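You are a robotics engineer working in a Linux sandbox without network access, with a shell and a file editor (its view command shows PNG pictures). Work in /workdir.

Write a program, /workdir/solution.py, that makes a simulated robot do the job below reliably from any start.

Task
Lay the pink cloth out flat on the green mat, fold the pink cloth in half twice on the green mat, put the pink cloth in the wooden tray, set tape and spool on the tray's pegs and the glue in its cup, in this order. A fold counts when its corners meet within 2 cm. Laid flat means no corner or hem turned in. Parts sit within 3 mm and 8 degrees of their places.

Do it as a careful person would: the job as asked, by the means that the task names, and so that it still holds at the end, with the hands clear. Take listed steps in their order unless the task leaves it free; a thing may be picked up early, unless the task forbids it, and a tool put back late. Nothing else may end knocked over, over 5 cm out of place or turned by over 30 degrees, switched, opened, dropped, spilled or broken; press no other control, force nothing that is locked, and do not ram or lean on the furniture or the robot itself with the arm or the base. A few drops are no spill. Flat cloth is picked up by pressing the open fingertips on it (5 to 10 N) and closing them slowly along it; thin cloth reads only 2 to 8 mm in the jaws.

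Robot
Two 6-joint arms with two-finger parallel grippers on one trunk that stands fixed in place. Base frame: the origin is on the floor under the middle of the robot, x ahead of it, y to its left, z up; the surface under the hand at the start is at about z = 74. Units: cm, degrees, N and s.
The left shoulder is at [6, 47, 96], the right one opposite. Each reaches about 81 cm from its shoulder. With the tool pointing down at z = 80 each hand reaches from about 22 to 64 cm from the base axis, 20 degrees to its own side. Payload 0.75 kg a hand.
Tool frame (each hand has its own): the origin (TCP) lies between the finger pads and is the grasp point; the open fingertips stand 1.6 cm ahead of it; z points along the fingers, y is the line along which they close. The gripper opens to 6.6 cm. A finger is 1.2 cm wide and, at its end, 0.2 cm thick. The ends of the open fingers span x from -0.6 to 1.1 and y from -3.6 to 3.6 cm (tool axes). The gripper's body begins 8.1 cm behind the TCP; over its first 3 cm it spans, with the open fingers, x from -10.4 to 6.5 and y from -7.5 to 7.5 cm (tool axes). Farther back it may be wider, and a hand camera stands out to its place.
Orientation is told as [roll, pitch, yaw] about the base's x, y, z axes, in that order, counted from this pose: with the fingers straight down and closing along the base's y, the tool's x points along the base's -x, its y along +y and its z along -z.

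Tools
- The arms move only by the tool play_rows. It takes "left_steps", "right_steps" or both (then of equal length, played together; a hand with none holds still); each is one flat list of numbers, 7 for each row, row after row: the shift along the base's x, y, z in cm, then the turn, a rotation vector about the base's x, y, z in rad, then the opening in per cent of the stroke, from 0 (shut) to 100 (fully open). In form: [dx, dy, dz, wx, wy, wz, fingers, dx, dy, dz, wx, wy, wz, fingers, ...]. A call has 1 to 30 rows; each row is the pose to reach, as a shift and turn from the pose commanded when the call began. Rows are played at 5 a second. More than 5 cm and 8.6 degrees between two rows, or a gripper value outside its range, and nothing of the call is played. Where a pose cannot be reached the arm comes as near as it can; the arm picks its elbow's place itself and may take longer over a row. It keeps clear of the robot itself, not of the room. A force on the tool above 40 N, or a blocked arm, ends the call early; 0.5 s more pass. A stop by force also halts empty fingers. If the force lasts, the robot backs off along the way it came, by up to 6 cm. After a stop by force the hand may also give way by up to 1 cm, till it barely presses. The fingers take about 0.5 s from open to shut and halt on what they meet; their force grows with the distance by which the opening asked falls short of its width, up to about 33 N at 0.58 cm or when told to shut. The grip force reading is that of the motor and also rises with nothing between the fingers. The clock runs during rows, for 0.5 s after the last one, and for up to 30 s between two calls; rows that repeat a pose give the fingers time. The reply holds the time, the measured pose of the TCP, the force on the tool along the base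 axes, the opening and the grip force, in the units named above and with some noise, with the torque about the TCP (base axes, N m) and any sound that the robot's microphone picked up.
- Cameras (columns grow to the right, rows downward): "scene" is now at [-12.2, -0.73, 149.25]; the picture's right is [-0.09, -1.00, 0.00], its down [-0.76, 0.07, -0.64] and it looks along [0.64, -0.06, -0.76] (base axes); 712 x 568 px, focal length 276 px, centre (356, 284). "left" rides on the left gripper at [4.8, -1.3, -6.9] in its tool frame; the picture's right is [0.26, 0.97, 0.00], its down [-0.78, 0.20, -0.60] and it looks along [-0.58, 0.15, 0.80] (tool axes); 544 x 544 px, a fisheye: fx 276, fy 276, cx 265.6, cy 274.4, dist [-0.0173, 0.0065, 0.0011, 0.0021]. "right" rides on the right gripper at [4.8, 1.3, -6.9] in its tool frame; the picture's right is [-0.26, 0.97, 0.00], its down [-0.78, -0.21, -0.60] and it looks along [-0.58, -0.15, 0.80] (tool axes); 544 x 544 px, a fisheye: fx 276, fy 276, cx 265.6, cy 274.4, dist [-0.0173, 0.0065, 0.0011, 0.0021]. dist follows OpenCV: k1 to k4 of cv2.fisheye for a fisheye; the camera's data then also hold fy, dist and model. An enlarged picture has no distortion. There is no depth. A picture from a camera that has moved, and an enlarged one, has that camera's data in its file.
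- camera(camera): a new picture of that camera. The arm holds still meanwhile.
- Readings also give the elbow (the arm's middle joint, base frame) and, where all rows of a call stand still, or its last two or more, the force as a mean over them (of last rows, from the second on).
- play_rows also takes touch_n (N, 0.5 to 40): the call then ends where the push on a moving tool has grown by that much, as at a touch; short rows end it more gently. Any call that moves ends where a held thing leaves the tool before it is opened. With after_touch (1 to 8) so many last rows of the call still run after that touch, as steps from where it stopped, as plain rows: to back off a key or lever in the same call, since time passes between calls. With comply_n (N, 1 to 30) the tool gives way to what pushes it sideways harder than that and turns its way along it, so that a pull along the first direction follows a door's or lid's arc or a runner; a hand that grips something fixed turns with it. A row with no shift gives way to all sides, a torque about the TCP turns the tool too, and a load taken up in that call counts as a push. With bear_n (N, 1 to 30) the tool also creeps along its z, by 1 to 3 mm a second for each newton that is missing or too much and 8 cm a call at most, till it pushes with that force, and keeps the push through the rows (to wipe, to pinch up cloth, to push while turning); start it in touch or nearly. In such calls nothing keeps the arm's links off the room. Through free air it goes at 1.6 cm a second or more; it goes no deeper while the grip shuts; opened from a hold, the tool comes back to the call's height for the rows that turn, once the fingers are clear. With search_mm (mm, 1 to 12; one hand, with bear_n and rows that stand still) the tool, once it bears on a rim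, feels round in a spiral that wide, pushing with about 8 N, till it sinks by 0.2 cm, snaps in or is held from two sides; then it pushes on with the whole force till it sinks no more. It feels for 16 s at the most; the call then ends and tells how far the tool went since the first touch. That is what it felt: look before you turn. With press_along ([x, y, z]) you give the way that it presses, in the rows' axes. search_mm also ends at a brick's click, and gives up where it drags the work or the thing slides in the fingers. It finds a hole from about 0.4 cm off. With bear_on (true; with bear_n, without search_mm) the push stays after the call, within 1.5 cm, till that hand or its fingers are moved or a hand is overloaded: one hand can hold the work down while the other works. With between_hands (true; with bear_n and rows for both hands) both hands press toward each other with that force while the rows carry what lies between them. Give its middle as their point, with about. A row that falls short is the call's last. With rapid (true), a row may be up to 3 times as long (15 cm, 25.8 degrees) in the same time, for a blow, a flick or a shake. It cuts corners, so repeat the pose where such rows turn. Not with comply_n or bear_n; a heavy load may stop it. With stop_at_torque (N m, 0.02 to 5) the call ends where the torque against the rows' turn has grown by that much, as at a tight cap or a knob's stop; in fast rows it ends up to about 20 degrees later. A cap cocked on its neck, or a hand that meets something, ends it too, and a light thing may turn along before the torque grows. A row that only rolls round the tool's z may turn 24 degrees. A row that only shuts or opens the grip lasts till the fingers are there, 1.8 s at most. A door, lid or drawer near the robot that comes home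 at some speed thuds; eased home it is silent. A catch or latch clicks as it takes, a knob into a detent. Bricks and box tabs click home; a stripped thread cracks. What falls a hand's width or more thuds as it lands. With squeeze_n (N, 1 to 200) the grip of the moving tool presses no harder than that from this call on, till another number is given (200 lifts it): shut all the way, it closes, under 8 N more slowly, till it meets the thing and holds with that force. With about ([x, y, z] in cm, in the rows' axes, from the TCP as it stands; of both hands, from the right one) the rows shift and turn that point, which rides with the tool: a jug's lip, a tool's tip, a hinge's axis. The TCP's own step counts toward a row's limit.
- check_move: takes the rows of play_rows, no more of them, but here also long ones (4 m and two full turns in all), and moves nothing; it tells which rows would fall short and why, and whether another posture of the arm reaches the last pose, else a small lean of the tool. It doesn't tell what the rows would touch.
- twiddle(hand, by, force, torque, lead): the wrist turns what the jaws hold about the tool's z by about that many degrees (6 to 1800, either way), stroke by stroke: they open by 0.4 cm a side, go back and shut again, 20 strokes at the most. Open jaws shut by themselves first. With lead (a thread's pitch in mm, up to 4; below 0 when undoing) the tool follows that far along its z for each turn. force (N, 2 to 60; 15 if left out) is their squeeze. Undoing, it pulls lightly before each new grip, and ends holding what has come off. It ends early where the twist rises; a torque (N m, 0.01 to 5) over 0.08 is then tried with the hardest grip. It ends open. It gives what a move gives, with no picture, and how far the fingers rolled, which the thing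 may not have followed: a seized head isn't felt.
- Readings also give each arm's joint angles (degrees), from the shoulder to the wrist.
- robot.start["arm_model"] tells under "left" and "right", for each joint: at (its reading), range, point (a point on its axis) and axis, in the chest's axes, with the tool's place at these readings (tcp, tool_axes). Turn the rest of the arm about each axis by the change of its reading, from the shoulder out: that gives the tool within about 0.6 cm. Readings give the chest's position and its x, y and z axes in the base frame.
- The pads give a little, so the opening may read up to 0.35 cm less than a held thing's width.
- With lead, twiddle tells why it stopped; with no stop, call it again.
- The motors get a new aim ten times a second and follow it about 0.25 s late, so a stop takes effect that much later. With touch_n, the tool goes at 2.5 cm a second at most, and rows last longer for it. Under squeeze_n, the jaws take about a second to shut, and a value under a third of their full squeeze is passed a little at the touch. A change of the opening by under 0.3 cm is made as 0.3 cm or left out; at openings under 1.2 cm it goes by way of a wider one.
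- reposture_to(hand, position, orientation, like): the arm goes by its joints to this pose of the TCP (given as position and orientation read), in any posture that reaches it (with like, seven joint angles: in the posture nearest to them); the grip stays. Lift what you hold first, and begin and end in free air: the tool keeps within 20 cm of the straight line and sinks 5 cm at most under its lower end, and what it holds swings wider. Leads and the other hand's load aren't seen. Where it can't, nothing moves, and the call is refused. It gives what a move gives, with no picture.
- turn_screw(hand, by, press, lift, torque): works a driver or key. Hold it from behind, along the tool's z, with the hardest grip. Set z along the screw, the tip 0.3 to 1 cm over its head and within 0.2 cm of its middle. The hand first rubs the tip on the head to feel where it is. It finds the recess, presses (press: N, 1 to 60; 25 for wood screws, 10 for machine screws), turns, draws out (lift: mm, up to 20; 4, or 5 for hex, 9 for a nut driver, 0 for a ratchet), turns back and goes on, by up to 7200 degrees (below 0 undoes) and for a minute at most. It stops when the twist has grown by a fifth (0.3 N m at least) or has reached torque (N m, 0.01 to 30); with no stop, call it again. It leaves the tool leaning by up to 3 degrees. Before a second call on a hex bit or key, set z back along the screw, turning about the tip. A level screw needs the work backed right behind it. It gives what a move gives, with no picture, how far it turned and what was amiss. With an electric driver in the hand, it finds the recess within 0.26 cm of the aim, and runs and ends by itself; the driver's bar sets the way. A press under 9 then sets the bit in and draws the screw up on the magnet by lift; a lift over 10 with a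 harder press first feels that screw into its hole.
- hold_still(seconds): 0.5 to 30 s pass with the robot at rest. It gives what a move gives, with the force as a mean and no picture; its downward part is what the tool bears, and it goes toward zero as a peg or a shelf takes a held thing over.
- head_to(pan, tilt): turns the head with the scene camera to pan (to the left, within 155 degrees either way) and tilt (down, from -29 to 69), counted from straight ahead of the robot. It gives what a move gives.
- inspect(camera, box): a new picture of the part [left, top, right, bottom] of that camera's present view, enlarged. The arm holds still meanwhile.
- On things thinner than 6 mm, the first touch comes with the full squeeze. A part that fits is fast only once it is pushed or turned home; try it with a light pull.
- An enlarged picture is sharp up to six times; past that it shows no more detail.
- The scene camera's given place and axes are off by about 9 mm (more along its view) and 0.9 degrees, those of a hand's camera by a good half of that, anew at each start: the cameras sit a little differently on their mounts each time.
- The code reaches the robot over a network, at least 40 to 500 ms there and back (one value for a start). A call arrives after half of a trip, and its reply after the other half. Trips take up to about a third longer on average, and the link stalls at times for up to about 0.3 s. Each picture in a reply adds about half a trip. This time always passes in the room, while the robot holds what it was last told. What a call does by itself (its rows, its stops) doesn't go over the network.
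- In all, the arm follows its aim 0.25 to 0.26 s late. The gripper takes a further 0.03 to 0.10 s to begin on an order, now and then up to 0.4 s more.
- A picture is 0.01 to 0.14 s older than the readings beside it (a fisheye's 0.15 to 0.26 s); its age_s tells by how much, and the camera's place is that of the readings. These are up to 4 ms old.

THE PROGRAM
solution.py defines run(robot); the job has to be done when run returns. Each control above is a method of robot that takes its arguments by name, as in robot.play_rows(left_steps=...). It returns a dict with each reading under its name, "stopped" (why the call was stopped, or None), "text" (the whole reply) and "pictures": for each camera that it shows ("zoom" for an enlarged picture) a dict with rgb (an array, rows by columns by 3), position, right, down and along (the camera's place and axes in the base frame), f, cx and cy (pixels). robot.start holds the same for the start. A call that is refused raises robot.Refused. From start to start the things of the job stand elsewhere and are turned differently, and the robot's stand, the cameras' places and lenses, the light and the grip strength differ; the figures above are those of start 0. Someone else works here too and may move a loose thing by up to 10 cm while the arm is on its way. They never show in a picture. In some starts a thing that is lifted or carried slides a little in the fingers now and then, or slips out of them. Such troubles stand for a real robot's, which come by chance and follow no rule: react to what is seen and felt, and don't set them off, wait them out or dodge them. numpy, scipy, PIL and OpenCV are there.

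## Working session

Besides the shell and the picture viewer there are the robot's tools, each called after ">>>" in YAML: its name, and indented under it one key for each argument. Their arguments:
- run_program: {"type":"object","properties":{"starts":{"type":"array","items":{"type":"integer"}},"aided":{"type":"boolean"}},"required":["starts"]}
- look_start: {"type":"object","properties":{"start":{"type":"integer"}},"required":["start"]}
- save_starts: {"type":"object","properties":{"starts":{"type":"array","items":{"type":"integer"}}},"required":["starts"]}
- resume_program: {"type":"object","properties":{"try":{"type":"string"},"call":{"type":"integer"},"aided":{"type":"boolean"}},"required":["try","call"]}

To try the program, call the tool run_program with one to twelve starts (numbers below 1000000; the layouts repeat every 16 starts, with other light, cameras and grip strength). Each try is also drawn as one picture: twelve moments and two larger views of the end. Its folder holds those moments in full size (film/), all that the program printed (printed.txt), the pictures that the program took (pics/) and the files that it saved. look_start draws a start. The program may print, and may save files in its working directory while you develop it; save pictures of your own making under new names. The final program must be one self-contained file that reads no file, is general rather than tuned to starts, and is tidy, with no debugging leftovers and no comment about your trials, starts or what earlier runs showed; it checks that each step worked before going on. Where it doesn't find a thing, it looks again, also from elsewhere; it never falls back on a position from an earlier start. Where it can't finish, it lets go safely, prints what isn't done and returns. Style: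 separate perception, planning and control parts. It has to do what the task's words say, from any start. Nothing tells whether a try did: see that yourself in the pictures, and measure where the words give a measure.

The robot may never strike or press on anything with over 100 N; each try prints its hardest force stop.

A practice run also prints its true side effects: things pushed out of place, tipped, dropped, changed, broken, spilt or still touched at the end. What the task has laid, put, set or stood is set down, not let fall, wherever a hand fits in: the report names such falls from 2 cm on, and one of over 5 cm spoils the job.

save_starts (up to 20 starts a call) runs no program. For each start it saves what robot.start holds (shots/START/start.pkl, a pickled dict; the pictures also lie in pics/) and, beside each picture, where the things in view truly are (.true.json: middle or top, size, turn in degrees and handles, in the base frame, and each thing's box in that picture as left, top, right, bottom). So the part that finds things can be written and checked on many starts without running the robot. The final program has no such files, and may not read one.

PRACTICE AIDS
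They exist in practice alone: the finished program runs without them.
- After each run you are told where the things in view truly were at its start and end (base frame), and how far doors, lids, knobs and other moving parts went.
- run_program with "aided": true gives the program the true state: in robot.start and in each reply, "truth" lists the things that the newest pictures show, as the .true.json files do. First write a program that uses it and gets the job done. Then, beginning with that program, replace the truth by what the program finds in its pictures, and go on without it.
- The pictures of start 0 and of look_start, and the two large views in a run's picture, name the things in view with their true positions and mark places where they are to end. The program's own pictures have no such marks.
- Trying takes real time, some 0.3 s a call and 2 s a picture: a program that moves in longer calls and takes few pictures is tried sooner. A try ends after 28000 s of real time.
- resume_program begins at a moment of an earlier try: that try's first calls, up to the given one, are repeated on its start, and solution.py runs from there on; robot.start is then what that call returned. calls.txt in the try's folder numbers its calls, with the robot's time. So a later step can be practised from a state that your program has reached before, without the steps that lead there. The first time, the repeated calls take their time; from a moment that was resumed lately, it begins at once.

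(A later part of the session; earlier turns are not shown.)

```bash
cd /workdir; python3 dev/brief.py runs/145_start* | cut -c1-420
```

```text
== runs/145_start0 001:0.26 
  [21 30s] HEAP Lb+ trail 002:0.40 Rb+ find_end 004:0.50 Rb+ <STOP r8 (left hand): changed by as much as w> 005:0.65 006:0.69 FLAT=8.50F(16.1) 
  [73 176s] END LbRb-[0.0,4.22] <spreading: a corner is not in the hand> 011:0.67 FLAT=9.00F(15.5) 
  [92 217s] END LbRb+ 019:0.97 FLAT=0.67T(33.8) 020:0.97 
  [127 290s] fold_once LbRb+ flip 028:0.53 032:0.48 F1=0.38(2.6) rot 033:0.49 F1=0.41(2.5) LbRb-[0.15,0.0] <folding: a corner is not in the hand> 040:0.47 F1=1.77(2.4) <starting over with the cloth: the cloth does> 041:0.47 
  [199 430s] HEAP Rb+ trail 042:0.29 043:0.31 Rb+ trail 044:0.26 045:0.31 Lb+ trail 046:0.39 Rb+ find_end 048:0.56 049:0.57 
  [267 633s] END LpRp+ <STOP r5 (left hand): changed by as much as w> 050:0.63 FLAT=10.84F(11.0) 
  [280 675s] HEAP Lb+ trail 052:0.36 Rb+ find_end 053:0.51 054:0.55 <gave up cloth SystemError('time')> end 769s
== runs/145_start1 001:0.29 
  [21 25s] HEAP Lb+ trail 003:0.46 Rb+ find_end 005:0.52 006:0.54 
  [56 113s] END LpRp+ <STOP r6 (right hand): changed by as much as > 007:0.39 
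  [69 147s] HEAP Rb+ trail 009:0.36 Lb+ find_end <spreading: the cloth has slipped out> 010:0.22 
  [100 228s] HEAP Rb+ trail 011:0.35 Lb+ find_end 012:0.40 Rb+ <STOP r7 (right hand): changed by as much as > 014:0.82 015:0.84 FLAT=5.05F(22.8) 
  [151 368s] END LbRb+ <STOP r5 (left hand): changed by as much as w> 023:0.93 FLAT=2.57F(31.3) 
  [184 439s] END LbRb+ <STOP r4 (left hand): changed by as much as w> 031:0.96 FLAT=1.20F(32.6) 
  [217 507s] END LbRb-[0.0,4.19] <spreading: a corner is not in the hand> 036:0.92 FLAT=2.73F(31.3) 
  [236 542s] END LbRb-[0.0,4.21] <spreading: a corner is not in the hand> 041:0.88 FLAT=4.17F(29.6) 
  [256 580s] END LbRb+ <STOP r4 (left hand): changed by as much as w> 049:0.98 FLAT=0.71T(32.2) 050:0.98 
  [292 651s] fold_once <SHORT left [36.22 13.95 76.1 ] [38.75 16.72 > <STOP r4 (left hand): the arm was blocked (ha> <folding: r4 (left hand): the arm was blocked> 054:0.95 
  [307 688s] fold_once LbRb+ flip 062:0.60 066:0.50 F1=0.78(2.1) rot 067:0.49 F1=1.01(2.0) <starting over with the cloth: the cloth does> 068:0.50 <gave up cloth SystemError('time')> end 766s
== runs/145_start10 001:0.33 
  [21 29s] HEAP Lb+ trail 003:0.28 Rb+ find_end <STOP r8 (right hand): changed by as much as > 005:0.84 006:0.85 FLAT=5.41F(19.6) 
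  [56 121s] END LbRb-[0.18,0.0] <spreading: a corner is not in the hand> 013:0.85 FLAT=5.33F(21.2) 
  [81 165s] END LbRb+ 021:0.98 FLAT=0.60T(34.1) 022:0.98 
  [117 234s] fold_once LbRb+ flip 030:0.52 034:0.49 F1=0.23(0.8) rot 035:0.49 F1=0.61(0.7) LbRb+ 043:0.40 flip 044:0.22 048:0.24 F2=0.51(2.8) 049:0.24 050:[[58.3, <STOWED False gap 2.8 [[-0.2, -1.1, 1.6], [0.> 
  [207 393s] take_packet Rp+ draw_in 051:0.20 052:0.26 053:0.26 <STOWED True gap 7.8 [[3.4, -2.3, 0.3], [3.0,> 055:0.20 056:0.26 fetch Rp+ 057:0.22 
  [237 456s] HEAP Rb+ trail 059:0.29 060:0.30 Rb+ trail 061:0.36 Lb+ find_end <STOP r5 (right hand): changed by as much as > 063:0.32 Lb+ <STOP r7 (left hand): changed by as much as w> 065:0.35 Rb+ <STOP r5 (right hand): changed by as much as > 067:0.48 <STOP r10 (right hand): changed by as much as> Rb+ <STOP r7 (right hand): changed by as much as > 069:0.38 070:0.37 
  [345 746s] HEAP <STOP r9 (left hand): changed by as much as w> Lb+ trail 071:0.35 Rb+ find_end <STOP r6 (right hand): changed by as much as > 073:0.33 Rb+ <STOP r6 (right hand): changed by as much as > 075:0.66 076:0.69 FLAT=12.60F(11.4) <gave up cloth SystemError('time')> end 892s
== runs/145_start12 001:0.26 
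  [21 28s] HEAP Lb+ trail 002:0.34 Rb+ find_end 004:0.50 Lb+ <STOP r7 (left hand): changed by as much as w> 006:0.80 007:0.81 FLAT=5.32F(21.0) 
  [74 171s] END LbRb+ 015:0.99 FLAT=0.45T(34.6) 016:0.99 
  [108 239s] fold_once LbRb-[0.0,4.22] <folding: a corner is not in the hand> 021:0.98 
  [127 277s] fold_once LbRb+ flip 029:0.58 033:0.50 F1=0.39(1.1) rot 034:0.51 F1=1.00(1.1) LbRb-[0.0,4.22] <folding: a corner is not in the hand> 039:0.47 F1=1.22(3.0) <starting over with the cloth: the cloth does> 040:0.47 
  [194 396s] HEAP Lb+ trail 041:0.40 Rb+ find_end 043:0.40 Rb-[0.15,0.0] 044:0.41 Rp+ <STOP r2 (right hand): changed by as much as > 045:0.35 Rb+ 047:0.45 Rb-[0.15,0.0] 048:0.44 Rp-[0.15,0.0] 049:0.43 Rb-[0.15,0.0] 050:0.41 Rb-[0.15,0.0] 051:0.42 <spreading: the hand found no hold> 052:0.44 
  [321 742s] HEAP Rb+ trail 054:0.37 Lb+ find_end 056:0.49 Rb+ <STOP r5 (right hand): changed by as much as > 057:0.85 058:0.87 FLAT=7.08F(21.0) <gave up cloth SystemError('time')> end 870s
== runs/145_start14 001:0.31 
  [21 29s] HEAP Lb-[0.0,6.55] 003:0.33 Lb+ trail 005:0.30 Rb-[0.14,0.0] 006:0.30 Rb-[0.14,0.0] 008:0.29 Rp+ find_end <STOP r7 (left hand): the held thing left the> <spreading: the cloth has slipped out> 009:[[18.2, 010:[[18.2, <spreading: the cloth is not in view> 011:[[18.2, 012:[[18.2, <spreading: the cloth is not in view> 013:[[18.2, 014:[[18.2, <spreading: the cloth is not in view> 015:[[18.2, 016:[[18.2, <spread
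== runs/145_start15 001:0.25 
  [21 31s] HEAP Lb+ trail 003:0.33 <SHORT right [32.71 -1.79 76.55] [31.24 -1.28> Rb+ find_end 004:0.42 Lb+ <STOP r7 (left hand): changed by as much as w> 005:0.77 006:0.84 FLAT=5.49F(20.7) 
  [72 180s] END LbRb-[0.18,0.0] <spreading: a corner is not in the hand> 013:0.82 FLAT=5.75F(20.5) 
  [96 227s] END LbRb-[0.14,0.0] <spreading: a corner is not in the hand> 020:0.79 FLAT=7.34F(20.2) 
  [121 275s] END LpRp+ 021:0.76 FLAT=6.84F(15.7) 
  [134 316s] END LbRb+ 029:0.99 FLAT=0.47T(34.2) 030:0.99 
  [170 389s] fold_once LbRb+ flip 038:0.53 042:0.49 F1=0.50(0.8) rot 043:0.49 F1=0.52(0.9) LbRb-[0.22,0.0] <folding: a corner is not in the hand> 050:0.45 F1=1.86(0.7) <starting over with the cloth: the cloth does> 051:0.45 
  [242 531s] HEAP Lb+ trail 053:0.29 054:0.32 Rb+ trail 055:0.25 056:0.29 Lb-[0.0,6.23] 058:0.29 Lb+ trail 059:0.27 <STOP r18 (right hand): the held thing left t> Rb+ find_end <STOP r6 (right hand): changed by as much as > 061:0.22 Rb+ 063:0.35 Rb-[0.14,0.0] 064:0.37 Rb+ <STOP r10 (right hand): changed by as much as> 065:0.69 Lb+ <STOP r7 (left hand): changed by as much as w> 066:0.70 067:0.71 FLAT=6.10F(18.2) <gave 
== runs/145_start2 001:0.32 
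  [21 28s] HEAP Lb+ trail 002:0.30 Rb+ find_end 004:0.48 Lb+ <STOP r5 (left hand): changed by as much as w> 006:0.77 007:0.78 FLAT=7.44F(16.8) 
  [73 159s] END LbRb+ 015:0.99 FLAT=0.70T(34.5) 016:0.99 
  [107 224s] fold_once LbRb+ flip 024:0.50 028:0.47 F1=0.78(0.9) rot 029:0.48 F1=0.69(0.6) LbRb+ 037:0.39 flip 038:0.20 042:0.25 F2=1.48(2.3) <starting over with the cloth: the cloth does> 043:0.25 
  [194 376s] HEAP Lb+ trail 044:0.30 Rb+ find_end <STOP r8 (right hand): changed by as much as > 046:0.88 047:0.90 FLAT=2.47F(23.3) 
  [228 468s] END LbRb+ 055:0.97 FLAT=0.79T(33.6) 056:0.97 
  [264 538s] fold_once LbRb-[0.0,4.17] <folding: a corner is not in the hand> 061:0.97 
  [283 576s] fold_once <STOP r9 (left hand): changed by as much as w> LbRb+ flip 069:0.56 073:0.50 F1=0.40(1.1) rot 074:0.50 F1=0.52(1.0) LbRb-[0.21,0.0] <folding: a corner is not in the hand> 081:0.46 F1=2.11(1.3) <starting over with the cloth: the cloth does> 082:0.46 
  [358 709s] HEAP Lb+ trail 084:0.33 Rb+ find_end <STOP r12 (right hand): changed by as much as> 085:0.36 Lb+ <STOP r6 (left hand): changed by as much as w> 087:0.64 088:0.64 FLAT=9.83F(16.8) <gave up cloth SystemError('time')> end 845s
== runs/145_start3 001:0.24 
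  [21 29s] HEAP Lb-[0.0,6.56] 002:0.25 Lb+ trail 003:0.33 Rb+ find_end <STOP r8 (left hand): changed by as much as w> 005:0.63 006:0.63 FLAT=13.68F(14.8) 
  [71 165s] END LbRb-[0.16,0.0] <spreading: a corner is not in the hand> 013:0.64 FLAT=13.69F(15.3) 
  [95 213s] END <STOP r10 (left hand): changed by as much as > LbRb-[0.16,0.0] <spreading: a corner is not in the hand> 020:0.61 FLAT=14.60F(15.6) 
  [121 262s] END <STOP r18 (right hand): the held thing left t> LpRp+ <STOP r4 (left hand): changed by as much as w> 021:0.57 
  [135 302s] END LbRb+ <STOP r5 (right hand): changed by as much as > 029:0.79 FLAT=7.15F(20.4) 
  [169 374s] HEAP Rb-[1.36,0.0] 030:0.77 Lb+ trail 032:0.34 Rb-[0.18,0.0] 033:0.32 Rb+ find_end 034:0.38 Rb+ <STOP r8 (left hand): changed by as much as w> 036:0.35 Rb+ 037:0.41 Lb+ <STOP r9 (left hand): changed by as much as w> 038:0.71 039:0.73 FLAT=9.60F(14.2) 
  [284 688s] END LbRb+ 047:0.88 FLAT=3.54F(28.3) 
  [317 759s] END LbRb+ <STOP r4 (right hand): changed by as much as > 055:0.95 FLAT=2.47F(31.9) <gave up cloth SystemError('time')> end 830s
== runs/145_start4 001:0.30 
  [21 24s] HEAP Lb+ trail 002:0.44 Rb+ find_end 004:0.50 Rb+ <STOP r4 (right hand): the held thing left th> <spreading: the cloth has slipped out> 006:0.17 
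  [72 149s] HEAP Lb+ trail 008:0.42 Rb-[0.18,0.0] 009:0.42 Rb+ find_end 011:0.44 Rb+ <STOP r7 (right hand): changed by as much as > 013:0.79 014:0.80 FLAT=7.20F(19.4) 
  [140 319s] END LbRb+ 022:0.96 FLAT=1.12F(33.0) 
  [174 386s] END <SHORT left [37.28 13.18 76.11] [39.81 16.01 > <STOP r3 (left hand): the arm was blocked (ha> <spreading: r3 (left hand): the arm was block> 026:0.95 FLAT=2.18F(31.8) 
  [189 418s] END <SHORT left [39.31 13.33 76.1 ] [41.65 16.04 > <STOP r4 (left hand): the arm was blocked (ha> <spreading: r4 (left hand): the arm was block> 030:0.90 FLAT=4.10F(29.1) 
  [204 450s] END LbRb+ 038:0.99 FLAT=0.81F(34.6) 
  [239 515s] END LbRb+ <STOP r4 (right hand): changed by as much as > 046:0.99 FLAT=0.42T(34.6) 047:0.99 
  [273 576s] fold_once LbRb+ flip 055:0.51 059:0.49 F1=0.58(1.6) rot 060:0.50 F1=0.49(1.5) LbRb+ 068:0.43 <folding: a layer is not in the hand> 069:0.47 F1=0.80(1.2) LbRb+ 077:0.40 <folding: a layer is not in the hand> 078:0.46 F1=1.14(1.1) <starting over with the cloth: the cloth does> 079:0.46 
  [381 743s] HEAP Lb+ trail 081:0.25 Rb+ trail 082:0.28 083:0.31 Rb+ trail 084:0.30 Lb+ find_end 086:0.50 Rb+ <STOP r6 (right hand): changed by as much as > 088:0.76 089:0.79 FLAT=5.90F(19.1) <gave up cloth SystemError('time')> end 970s
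== runs/145_start5 001:0.31 
  [21 28s] HEAP Lb-[0.0,6.59] 002:0.31 Lb+ trail 003:0.30 Rb+ find_end 004:0.47 Lb+ <STOP r8 (right hand): changed by as much as > 005:0.80 006:0.86 FLAT=10.87F(18.3) 
  [88 206s] END LbRb-[0.13,0.0] <spreading: a corner is not in the hand> 013:0.81 FLAT=10.23F(19.1) 
  [113 254s] END LbRb+ 021:0.85 FLAT=5.30F(25.7) 
  [147 324s] END LbRb+ 029:0.94 FLAT=2.28F(31.5) 
  [181 395s] END LbRb+ 037:0.98 FLAT=1.10F(33.9) 
  [216 473s] END LbRb+ <STOP r4 (left hand): changed by as much as w> 045:0.96 FLAT=2.33F(31.7) 
  [251 547s] END LbRb+ 053:0.99 FLAT=0.55T(34.4) 
  [284 613s] END LbRb+ <STOP r4 (left hand): changed by as much as w> 061:0.97 FLAT=2.14F(33.2) 
  [319 684s] END LbRb+ 069:0.98 FLAT=0.54T(34.1) 070:0.98 
  [354 753s] fold_once LbRb+ flip 078:0.53 082:0.49 F1=0.58(1.8) rot 083:0.48 F1=0.71(2.0) LbRb+ 091:0.44 <folding: a layer is not in the hand> 092:0.48 F1=0.76(2.0) <STOP r9 (left hand): changed by as much as w> LbRb+ 100:0.41 <folding: a layer is not in the hand> 101:0.46 F1=1.26(2.0) <starting over with the cloth: the cloth does> 102:0.46 <gave up cloth SystemError('time')> end 957s
== runs/145_start7 001:0.22 
  [21 28s] HEAP Lb+ trail 003:0.32 Rb+ find_end 005:0.44 Rb+ <STOP r10 (right hand): changed by as much as> 006:0.74 007:0.79 FLAT=9.63F(15.9) 
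  [74 170s] END LbRb-[0.0,4.19] <spreading: a corner is not in the hand> 012:0.76 FLAT=10.60F(14.3) 
  [93 218s] END LbRb+ 020:0.94 FLAT=2.59F(32.7) 
  [127 288s] END LbRb+ <STOP r4 (left hand): changed by as much as w> 028:0.98 FLAT=0.81F(34.1) 
  [160 355s] END LbRb+ 036:0.98 FLAT=0.59T(34.4) 037:0.98 
  [195 421s] fold_once LbRb+ flip 045:0.53 049:0.49 F1=0.37(0.9) rot 050:0.49 F1=0.49(0.9) LbRb+ 058:0.41 <folding: a layer is not in the hand> 059:0.45 F1=2.13(1.2) <starting over with the cloth: the cloth does> 060:0.45 
  [271 554s] HEAP Lb+ trail 062:0.63 Rb+ find_end 064:0.51 Rb+ <STOP r9 (right hand): changed by as much as > 066:0.81 Lb+ 067:0.52 068:0.53 
  [340 736s] HEAP Lb+ trail 069:0.42 Rb+ find_end 070:0.47 Rb+ <STOP r9 (right hand): changed by as much as > 072:0.85 073:0.88 FLAT=6.99F(20.1) <gave up cloth SystemError('time')> end 870s
== runs/145_start9 001:0.30 
  [21 27s] HEAP Lb+ trail 003:0.34 Rb+ find_end 005:0.45 Lb+ <STOP r6 (right hand): changed by as much as > 006:0.37 Lb+ 008:0.52 009:0.54 
  [92 220s] END LpRp+ <STOP r4 (left hand): changed by as much as w> 010:0.59 
  [105 265s] END LbRb+ <STOP r4 (left hand): changed by as much as w> 018:0.94 FLAT=2.36F(31.2) 
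  [139 338s] END LbRb+ 026:0.95 FLAT=1.20F(32.4) 
  [173 404s] END LbRb+ <STOP r5 (left hand): changed by as much as w> 034:0.97 FLAT=1.16F(33.4) 
  [206 479s] END <STOP r9 (left hand): changed by as much as w> LbRb-[0.0,4.19] <spreading: a corner is not in the hand> 039:0.97 FLAT=0.90T(33.5) 
  [227 519s] END LbRb-[0.0,4.15] <spreading: a corner is not in the hand> 044:0.91 FLAT=2.32F(30.9) 
  [247 563s] END LbRb+ 052:0.95 FLAT=1.30F(33.2) 
  [282 638s] END LbRb+ <STOP r4 (left hand): changed by as much as w> 060:0.98 FLAT=0.40T(33.5) 
  [315 704s] END LbRb-[0.15,0.0] <spreading: a corner is not in the hand> 067:0.97 FLAT=0.81T(33.5) 
  [339 749s] HEAP Rb+ trail 068:0.34 Lb+ find_end 070:0.47 Lb+ <STOP r9 (left hand): changed by as much as w> 072:0.66 073:0.67 FLAT=7.10F(18.1) <gave up cloth SystemError('time')> end 885s
```

```bash
cd /workdir; wc -l src/*.py; cat src/10_base.py src/40_arm.py
```

```text
   299 src/10_base.py
   243 src/20_cloth_vision.py
   174 src/30_part_vision.py
   178 src/40_arm.py
   262 src/50_plan.py
    59 src/55_part_plan.py
   316 src/60_control.py
   357 src/70_spread.py
   192 src/75_fold.py
   125 src/90_parts.py
    33 src/95_job.py
  2238 total
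"""Spread, fold and stow a cloth, then set tape, spool and glue on the tray's fittings.

Parts: geometry, perception, arm model, planning, control, and the steps of the job.
Units are cm, degrees and N in the base frame; joint angles are in radians.
"""
import copy
import itertools
import math
from typing import NamedTuple

import cv2
import numpy as np
from scipy.optimize import least_squares
from scipy.spatial.transform import Rotation

SIDES = ("left", "right")
OTHER = {"left": "right", "right": "left"}
SIGN = {"left": 1.0, "right": -1.0}
UP = np.array([0.0, 0.0, 1.0])
DOWNWARD = [0, 0, -1]

TABLE_Z = 74.0
MAT_Z = 74.2
MAT_HALF = 23.0                  # the mat's lines are 2 cm apart and end 2 cm inside its edge
CLOTH = 35.0                     # the side of the square cloth
CLOTH_TIME = 2600.0              # seconds after which no new try at the cloth is begun
STROKE = 6.6
TIP_AHEAD = 1.6                  # from the TCP to the fingertips
TIP_CORNER_X = 0.93              # tool x of the fingertip corner that the hand camera sees
TIPS = np.array([0.35, 0.0, TIP_AHEAD])
TOOL_DOWN = np.diag([-1.0, 1.0, -1.0])


class Trouble(Exception):
    """A step did not go as planned and has to be looked at again."""


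class Spoilt(Exception):
    """The cloth has lost its shape or place and has to be spread out afresh."""


# ======================================================================== geometry

def norm(v):
    return float(np.linalg.norm(v))


def unit(v):
    return np.asarray(v, float) / max(norm(v), 1e-9)


def wrap(angle, period=360.0):
    return (angle + period / 2) % period - period / 2


def bearing(v):
    return math.degrees(math.atan2(v[1], v[0]))


def toward(angle):
    return np.array([math.cos(math.radians(angle)), math.sin(math.radians(angle))])


def cross2(a, b):
    return a[..., 0] * b[..., 1] - a[..., 1] * b[..., 0]


def at(xy, z):
    return np.array([xy[0], xy[1], z], float)


def turn(axes, angles):
    return Rotation.from_euler(axes, angles, degrees=True).as_matrix()


def turn_by(vector):
    return Rotation.from_rotvec(vector).as_matrix()


def turn_vector(matrix):
    return Rotation.from_matrix(matrix).as_rotvec()


class Frame(NamedTuple):
    """A place and heading on the table."""
    origin: np.ndarray
    yaw: float

    def to_base(self, local):
        return np.asarray(local, float) @ turn("z", self.yaw)[:2, :2].T + self.origin

    def to_local(self, xy):
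        return (np.asarray(xy, float)[..., :2] - self.origin) @ turn("z", self.yaw)[:2, :2]


class View:
    """A picture with its camera's lens and pose."""

    def __init__(self, picture):
        self.rgb = np.ascontiguousarray(picture["rgb"])
        self.p = np.array(picture["position"], float)
        axes = np.array([picture["right"], picture["down"], picture["along"]], float).T
        self.R = Rotation.from_matrix(axes).as_matrix()
        self.f = float(picture["f"])
        self.centre = np.array([picture["cx"], picture["cy"]], float) - 0.5
        fisheye = picture.get("model") == "fisheye"
        self.lens = [*np.asarray(picture["dist"], float)[::-1], 1.0] if fisheye else None

    def posed(self, p, R):
        view = copy.copy(self)
        view.p, view.R = p, R
        return view

    def rays(self, pixels):
        m = (np.asarray(pixels, float) - self.centre) / self.f
        radius = np.maximum(np.linalg.norm(m, axis=-1, keepdims=True), 1e-9)
        angle = np.arctan(radius)
        if self.lens is not None:
            for _ in range(8):
                angle = radius / np.polyval(self.lens, angle * angle)
        return np.concatenate([m / radius * np.sin(angle), np.cos(angle)], -1) @ self.R.T

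    def on_level(self, pixels, z):
        rays = self.rays(pixels)
        return (self.p + rays * ((z - self.p[2]) / np.minimum(rays[..., 2:], -1e-3)))[..., :2]

    def pixels(self, points):
        q = (np.asarray(points, float) - self.p) @ self.R
        if self.lens is None:
            return q[..., :2] / np.maximum(q[..., 2:], 1e-3) * self.f + self.centre
        radius = np.maximum(np.linalg.norm(q[..., :2], axis=-1, keepdims=True), 1e-9)
        angle = np.arctan2(radius, q[..., 2:])
        return q[..., :2] / radius * angle * np.polyval(self.lens, angle * angle) * self.f + self.centre

    def shows(self, points):
        """Which points lie within the picture, and within a fisheye's circle."""
        pixels = self.pixels(points)
        inside = np.all((pixels > 4) & (pixels < np.array(self.rgb.shape[1::-1]) - 5), -1)
        return inside & (self.lens is None or np.linalg.norm(pixels - self.centre, axis=-1) < 1.05 * self.f)

    def sample(self, image, points):
        uv = self.pixels(points).astype(np.float32)
        return cv2.remap(image, uv[..., 0], uv[..., 1], cv2.INTER_LINEAR)


class TopView:
    """A square of one level, redrawn from above: far is up and left is left."""

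    def __init__(self, view, centre, half, z, cell=0.1):
        self.corner, self.cell = np.asarray(centre[:2], float) + half, cell
        steps = np.arange(int(2 * half / cell)) * cell
        x, y = np.meshgrid(self.corner[0] - steps, self.corner[1] - steps, indexing="ij")
        self.points = np.stack([x, y, np.full_like(x, z)], -1)
        self.rgb = view.sample(view.rgb, self.points)

    def to_base(self, pixels):
        return self.corner - np.asarray(pixels, float)[..., ::-1] * self.cell

    def to_pixels(self, xy):
        return ((self.corner - np.asarray(xy, float)[..., :2]) / self.cell)[..., ::-1]


# ======================================================================== perception: mat and fingers

def colour_mask(rgb, hues, saturation, value, blur=1.0):
    """Pixels with a hue (0 to 180, may wrap round) in this range and enough colour and light."""
    h, s, v = cv2.split(cv2.cvtColor(cv2.GaussianBlur(rgb, (0, 0), blur), cv2.COLOR_RGB2HSV))
    within = (h.astype(int) - hues[0]) % 180 <= (hues[1] - hues[0]) % 180
    return (within & (s >= saturation) & (v >= value)).astype(np.uint8)


def disc(size):
    return cv2.getStructuringElement(cv2.MORPH_ELLIPSE, (size, size))


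def largest_contour(mask):
    contours, _ = cv2.findContours(mask, cv2.RETR_EXTERNAL, cv2.CHAIN_APPROX_NONE)
    return max(contours, key=cv2.contourArea) if contours else None


def mat_mask(rgb):
    return cv2.morphologyEx(colour_mask(rgb, (66, 95), 45, 35, 1.5), cv2.MORPH_CLOSE, disc(5))


def line_points(rgb):
    """Points on the mat's bright lines, with the lines' directions, in pixels."""
    light = np.log(cv2.GaussianBlur(rgb[..., :2].astype(np.float32).sum(2), (0, 0), 1.3) + 8)
    gx, gy = (cv2.Sobel(light, cv2.CV_32F, *order) / 8 for order in ((1, 0), (0, 1)))
    xx, xy, yy = (cv2.Sobel(light, cv2.CV_32F, *order) / 4 for order in ((2, 0), (1, 1), (0, 2)))
    spread = np.hypot((xx - yy) / 2, xy)
    across, along = (xx + yy) / 2 - spread, (xx + yy) / 2 + spread
    angle = 0.5 * np.arctan2(-2 * xy, yy - xx)
    offset = -(gx * np.cos(angle) + gy * np.sin(angle)) / np.minimum(across, -1e-6)
    crest = (across < -0.008) & (np.abs(along) < -0.25 * across) & (np.abs(offset) < 0.55)
    v, u = np.nonzero(crest & (cv2.erode(mat_mask(rgb), disc(11)) > 0))
    keep = slice(None, None, max(1, len(u) // 2000))
    v, u = v[keep], u[keep]
    normal = np.c_[np.cos(angle[v, u]), np.sin(angle[v, u])]
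    return np.c_[u, v] + normal * offset[v, u][:, None], normal[:, ::-1] * [1, -1]


def fit_grid(view, yaw, rough):
    """Camera pose from the mat's lines.

    Returns the camera's axes in the mat's frame, its place over the mat's middle modulo the
    2 cm pitch, and its height; None if too few lines fit. With rough, the given axes may be
    several degrees off.
    """
    pixels, tangents = line_points(view.rgb)
    to_mat = turn("z", -yaw)
    rays = view.rays(pixels) @ to_mat.T
    planes = np.cross(rays, view.rays(pixels + tangents) @ to_mat.T)
    steep = rays[:, 2] < -0.4
    rays, planes = rays[steep], planes[steep] / np.linalg.norm(planes[steep], axis=1, keepdims=True)
    if len(rays) < 150:
        return None

    def slant(w):
        turned = planes @ turn_by(w).T
        return turned[:, :2][np.arange(len(turned)), np.abs(turned[:, :2]).argmin(1)]

    w = np.zeros(3)
    for scale in (0.1, 0.03) if rough else ():
        w = least_squares(lambda w: np.r_[slant(w), 0.3 * w], w, loss="cauchy", f_scale=scale).x
    straight = np.abs(slant(w)) < 0.12
    axis = np.abs((planes @ turn_by(w).T)[straight, :2]).argmax(1)
    rays = rays[straight]
    if min(axis.sum(), (1 - axis).sum()) < 50:
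        return None
    weight = rays[:, 2] ** 2

    def slopes(w):
        turned = rays @ turn_by(w).T
        return turned[np.arange(len(rays)), axis] / -turned[:, 2]

    def misses(x):
        return wrap(x[5] * slopes(x[:3]) + x[3:5][axis] + 1.0, 2.0) * weight

    height = view.p[2] - MAT_Z
    heights = height + np.arange(-1.0, 1.0, 0.015) * (2.5 + 0.03 * height)
    waves = np.exp(1j * np.pi * heights[:, None] * slopes(w)) * weight
    sums = np.stack([waves[:, axis == k].sum(1) for k in (0, 1)], 1)
    best = np.abs(sums).sum(1).argmax()
    x = np.r_[w, 1.0 - np.angle(sums[best]) / np.pi, heights[best]]
    for scale in (0.2, 0.05):
        x = least_squares(misses, x, loss="cauchy", f_scale=scale).x
    if np.mean(np.abs(misses(x)) / weight < 0.15) < 0.8:
        return None
    return turn_by(x[:3]) @ to_mat @ view.R, x[3:5], x[5]


def find_mat(view):
    """The mat's frame, from its far and side edges: the robot may hide the near one."""
    top = TopView(view, (50.0, 0.0), 60.0, MAT_Z, 0.15)
    contour = largest_contour(cv2.morphologyEx(mat_mask(top.rgb), cv2.MORPH_OPEN, disc(15)))
    if contour is None or cv2.contourArea(contour) * top.cell ** 2 < 1.5 * MAT_HALF ** 2:
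        return None
    edge = top.to_base(contour[:, 0]).astype(np.float32)
    box = cv2.boxPoints(cv2.minAreaRect(edge))
    axes = Frame(np.zeros(2), wrap(bearing(box[1] - box[0]), 90.0))
    local = axes.to_local(edge)
    middle = [local[:, 0].max() - MAT_HALF, (local[:, 1].max() + local[:, 1].min()) / 2]
    return Frame(axes.to_base(middle), axes.yaw)


def locate_on_mat(view, mat):
    """The view with the camera pose that the mat's lines and edges give, or None."""
    fit = fit_grid(view, mat.yaw, rough=True)
    if fit is None:
        return None
    R, phase, height = fit
    guess = mat.to_local(view.p)
    guess = guess + wrap(phase - guess, 2.0)
    pixels = np.mgrid[4:view.rgb.shape[1]:4, 4:view.rgb.shape[0]:4].reshape(2, -1).T
    green = mat_mask(view.rgb)[pixels[:, 1], pixels[:, 0]] > 0
    lit = green | (view.rgb[pixels[:, 1], pixels[:, 0]].max(1) > 45)
    ground = view.posed(at(guess, height), R).on_level(pixels[lit], 0.0)
    shifts = np.array(list(itertools.product((-4.0, -2.0, 0.0, 2.0, 4.0), repeat=2)))
    wrong = [np.sum((np.abs(ground + s).max(1) < MAT_HALF) != green[lit]) + 3 * s @ s for s in shifts]
    place = mat.to_base(guess + shifts[np.argmin(wrong)])
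    return view.posed(at(place, MAT_Z + height), turn("z", mat.yaw) @ R)


def find_fingertips(view):
    """Pixels of the two open fingertips' corners; the view is posed in the tool frame."""
    light = np.log(cv2.GaussianBlur(view.rgb[..., 1], (0, 0), 0.8).astype(np.float32) + 12)
    light = np.clip((light - 2.4) * 80, 0, 255).astype(np.uint8)
    tips = []
    for sign in (-1, 1):
        corner = np.array([TIP_CORNER_X, sign * STROKE / 2, TIP_AHEAD])
        start = view.pixels(corner).round().astype(int) - 55
        window = light[start[1]:start[1] + 110, start[0]:start[0] + 110]
        _, dark = cv2.threshold(window, 0, 1, cv2.THRESH_BINARY_INV + cv2.THRESH_OTSU)
        edge = largest_contour(dark)[:, 0] + start
        outward = unit(view.pixels(corner + [0.1, -0.05 * sign, 0.05]) - view.pixels(corner))
        reach = edge @ outward
        tips.append(edge[reach > reach.max() - 1.0].mean(0) + 1.5 * outward)
    return np.array(tips)


# ======================================================================== arm model

class Place(NamedTuple):
    """Where a hand is to be: its fingertips, its front's heading, and the fingers' tilt to the front and left."""
    p: np.ndarray
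    heading: float
    tilt: float = 0.0
    roll: float = 0.0

    def moved(self, shift):
        return self._replace(p=self.p + shift)

    def at_height(self, z):
        return self._replace(p=at(self.p, z))


class Arm:
    """Kinematics of one arm, and the errors of its readings as learnt from views of the mat."""

    # Joint zeros (6), give under gravity (3), base shift (3), camera shift (3) and turn (3).
    USUAL = np.r_[np.radians([0, 1.0, -1.2, 0, 0, 0, -0.6, 1.9, 0.0]), np.zeros(9)]
    SPREAD = np.r_[np.radians([1.5, 1, 1, 4, 3, 4, 0.3, 0.4, 0.3]), 1.5, 1.5, 0.3, 0.7, 0.7, 0.9,
                   np.radians([0.4, 0.4, 0.4])]
    FRICTION = np.radians([0.22, 0.68, 0.52, 0.3, 0.42, 0.28])
    WRIST_REACH = 58.3
    MOST_SPIN = 145.0

    def __init__(self, side, start):
        model = start["arm_model"][side]
        points = np.array(model["point"], float)
        self.shoulder = np.array(start["chest position"], float) + points[1]
        self.upper, self.fore = norm(points[3] - points[1]), norm(points[5] - points[3])
        self.hand = norm(np.array(model["tcp"]) - points[5])
        self.side = side
        p, R = self.read_pose(start)
        camera = View(start["pictures"][side])
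        self.mount_p, self.mount_R = R.T @ (camera.p - p), R.T @ camera.R
        self.errors = self.USUAL.copy()
        self.sightings, self.tip_rays = [], []

    def read_pose(self, reply):
        return (np.array(reply[self.side + "_position"], float),
                turn("xyz", reply[self.side + "_orientation"]) @ TOOL_DOWN)

    def forward(self, q):
        q = np.asarray(q, float)
        waist, upper, fore = q[..., 0], q[..., 1], q[..., 1] + q[..., 2]
        R = (Rotation.from_euler("ZY", np.stack([waist, fore], -1))
             * Rotation.from_euler("ZYZ", q[..., 3:])).as_matrix()
        out = self.upper * np.sin(upper) + self.fore * np.sin(fore)
        rise = self.upper * np.cos(upper) + self.fore * np.cos(fore)
        wrist = self.shoulder + np.stack([out * np.cos(waist), out * np.sin(waist), rise], -1)
        return wrist + self.hand * R[..., 2], R

    def inverse(self, p, R):
        wrist = p - self.hand * R[:, 2] - self.shoulder
        a, b = self.upper, self.fore
        d = min(norm(wrist), a + b - 0.3)
        waist = math.atan2(wrist[1], wrist[0])
        upper = math.atan2(norm(wrist[:2]), wrist[2]) - math.acos((a * a + d * d - b * b) / (2 * a * d))
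        elbow = math.pi - math.acos((a * a + b * b - d * d) / (2 * a * b))
        forearm = Rotation.from_euler("ZY", [waist, upper + elbow])
        return np.r_[waist, upper, elbow, (forearm.inv() * Rotation.from_matrix(R)).as_euler("ZYZ")]

    def deviation(self, q, errors):
        """True minus read joint angles."""
        fore = q[..., 1] + q[..., 2]
        hand = 8.0 * np.sin(fore + q[..., 4])
        elbow = self.fore * np.sin(fore) + hand
        shoulder = self.upper * np.sin(q[..., 1]) + elbow
        zero = np.zeros_like(hand)
        give = np.stack([zero, errors[6] * shoulder, errors[7] * elbow, zero, errors[8] * hand, zero], -1)
        return errors[:6] + give / 50.0

    def true_pose(self, q, errors=None):
        errors = self.errors if errors is None else errors
        p, R = self.forward(q + self.deviation(q, errors))
        return p + errors[9:12], R

    def camera_pose(self, q, errors):
        p, R = self.true_pose(q, errors)
        return p + R @ (self.mount_p + errors[12:15]), R @ turn_by(errors[15:]) @ self.mount_R

    def joints_for(self, place):
        """The joint readings at which the hand truly is at this place."""
        R = self.rotation(place)
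        q = self.inverse(place.p - R @ TIPS - self.errors[9:12], R)
        return q - self.deviation(q, self.errors)

    def joints_at(self, view):
        R = view.R @ self.mount_R.T
        return self.inverse(view.p - R @ self.mount_p, R)

    def corrected(self, view):
        return view.posed(*self.camera_pose(self.joints_at(view), self.errors))

    def learn_fingertips(self, view):
        in_tool = view.posed(self.mount_p, self.mount_R)
        self.tip_rays.append(in_tool.rays(find_fingertips(in_tool)))

    def learn(self, view, located):
        """Take in one picture whose true camera pose is known, and fit the errors anew."""
        self.sightings.append((self.joints_at(view), located.p, located.R))
        q, places, axes = (np.array(column) for column in zip(*self.sightings))
        tips = np.array([[TIP_CORNER_X, sign * STROKE / 2, TIP_AHEAD] for sign in (-1, 1)])
        rays = np.median(self.tip_rays, 0) if self.tip_rays else np.zeros((2, 3))

        def misfit(x):
            errors = self.USUAL + x * self.SPREAD
            p, R = self.camera_pose(q, errors)
            tip_miss = np.cross(rays @ turn_by(errors[15:]).T, tips - self.mount_p - errors[12:15])
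            return np.r_[(p - places).ravel() / 0.06, turn_vector(R @ axes.transpose(0, 2, 1)).ravel() / 0.002,
                         tip_miss.ravel() / 0.03, x]

        start = (self.errors - self.USUAL) / self.SPREAD
        self.errors = self.USUAL + least_squares(misfit, start, loss="soft_l1", f_scale=3.0).x * self.SPREAD

    def azimuth(self, p):
        return bearing(np.asarray(p[:2]) - self.shoulder[:2])

    def spin(self, p, heading):
        return wrap(heading - self.azimuth(p))

    def track(self, start, end, turning, count):
        """Joint readings along a straight way on which the hand turns by this much against the arm."""
        places = []
        for u in np.linspace(0.0, 1.0, count):
            p = start.p + u * (end.p - start.p)
            heading = self.azimuth(p) + self.spin(start.p, start.heading) + u * turning
            places.append(Place(p, heading, *(start[2:] + u * np.subtract(end[2:], start[2:]))))
        return np.unwrap([self.joints_for(place) for place in places], axis=0)

    def way_round(self, start, end):
        """The turn from one heading to another that keeps the last joint within its range."""
        short = wrap(self.spin(end.p, end.heading) - self.spin(start.p, start.heading))
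        last = self.track(start, end, short, 5)[-1, 5]
        return short if abs(last) <= math.pi else short + math.copysign(360.0, last)

    def allowed(self, place):
        """The place with the nearest heading that the wrist's last joint can take."""
        spin = np.clip(self.spin(place.p, place.heading), -self.MOST_SPIN, self.MOST_SPIN)
        return place._replace(heading=self.azimuth(place.p) + spin)

    def upright(self, place):
        """The place with the fingers turned straight down, and its heading kept as far as the last joint allows."""
        last = math.degrees(self.joints_for(place)[5])
        spin = wrap(self.spin(place.p, place.heading) + last) - last
        return Place(place.p, self.azimuth(place.p) + np.clip(spin, -self.MOST_SPIN, self.MOST_SPIN))

    def overreach(self, p, fingers):
        """How far the wrist would be beyond its reach with the fingers pointing this way."""
        wrist = p - (self.hand + TIP_AHEAD) * fingers - self.errors[9:12]
        return np.linalg.norm(wrist - self.shoulder, axis=-1) - self.WRIST_REACH

    def rotation(self, place):
        """The tool's axes at a place, leaning outward by as much as the reach demands."""
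        R = turn("ZYX", [place.heading, -place.tilt, place.roll]) @ TOOL_DOWN
        if self.overreach(place.p, R[:, 2]) <= 0:
            return R
        axis = at(toward(self.azimuth(place.p) - 90.0), 0.0)
        leans = turn_by(np.radians(np.arange(0.0, 85.0, 0.5))[:, None] * axis) @ R
        beyond = np.maximum(self.overreach(place.p, leans[:, :, 2]), 0.0)
        return leans[beyond.argmin()]

    def can_take(self, *places):
        """Whether the hand can go through these places with its wrist well within reach and range."""
        if self.overreach(places[0].p, turn("ZYX", [places[0].heading, -places[0].tilt, places[0].roll]) @ -UP) > 1.5:
            return False
        twist, bend, spin = np.degrees(np.unwrap([self.joints_for(place)[3:] for place in places], axis=0)).T
        return max(abs(twist)) < 110.0 and 14.0 < min(bend) and max(bend) < 120.0 and max(abs(spin)) < 168.0

    def level_tilt(self, p, heading):
        """The least tilt that reaches p with both fingertips equally high, or None."""
        for tilt in sorted(range(-34, 45, 2), key=abs):
            if self.overreach(p, turn("ZY", [heading, -tilt]) @ -UP) <= -0.2:
                return float(tilt)
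        return None
```

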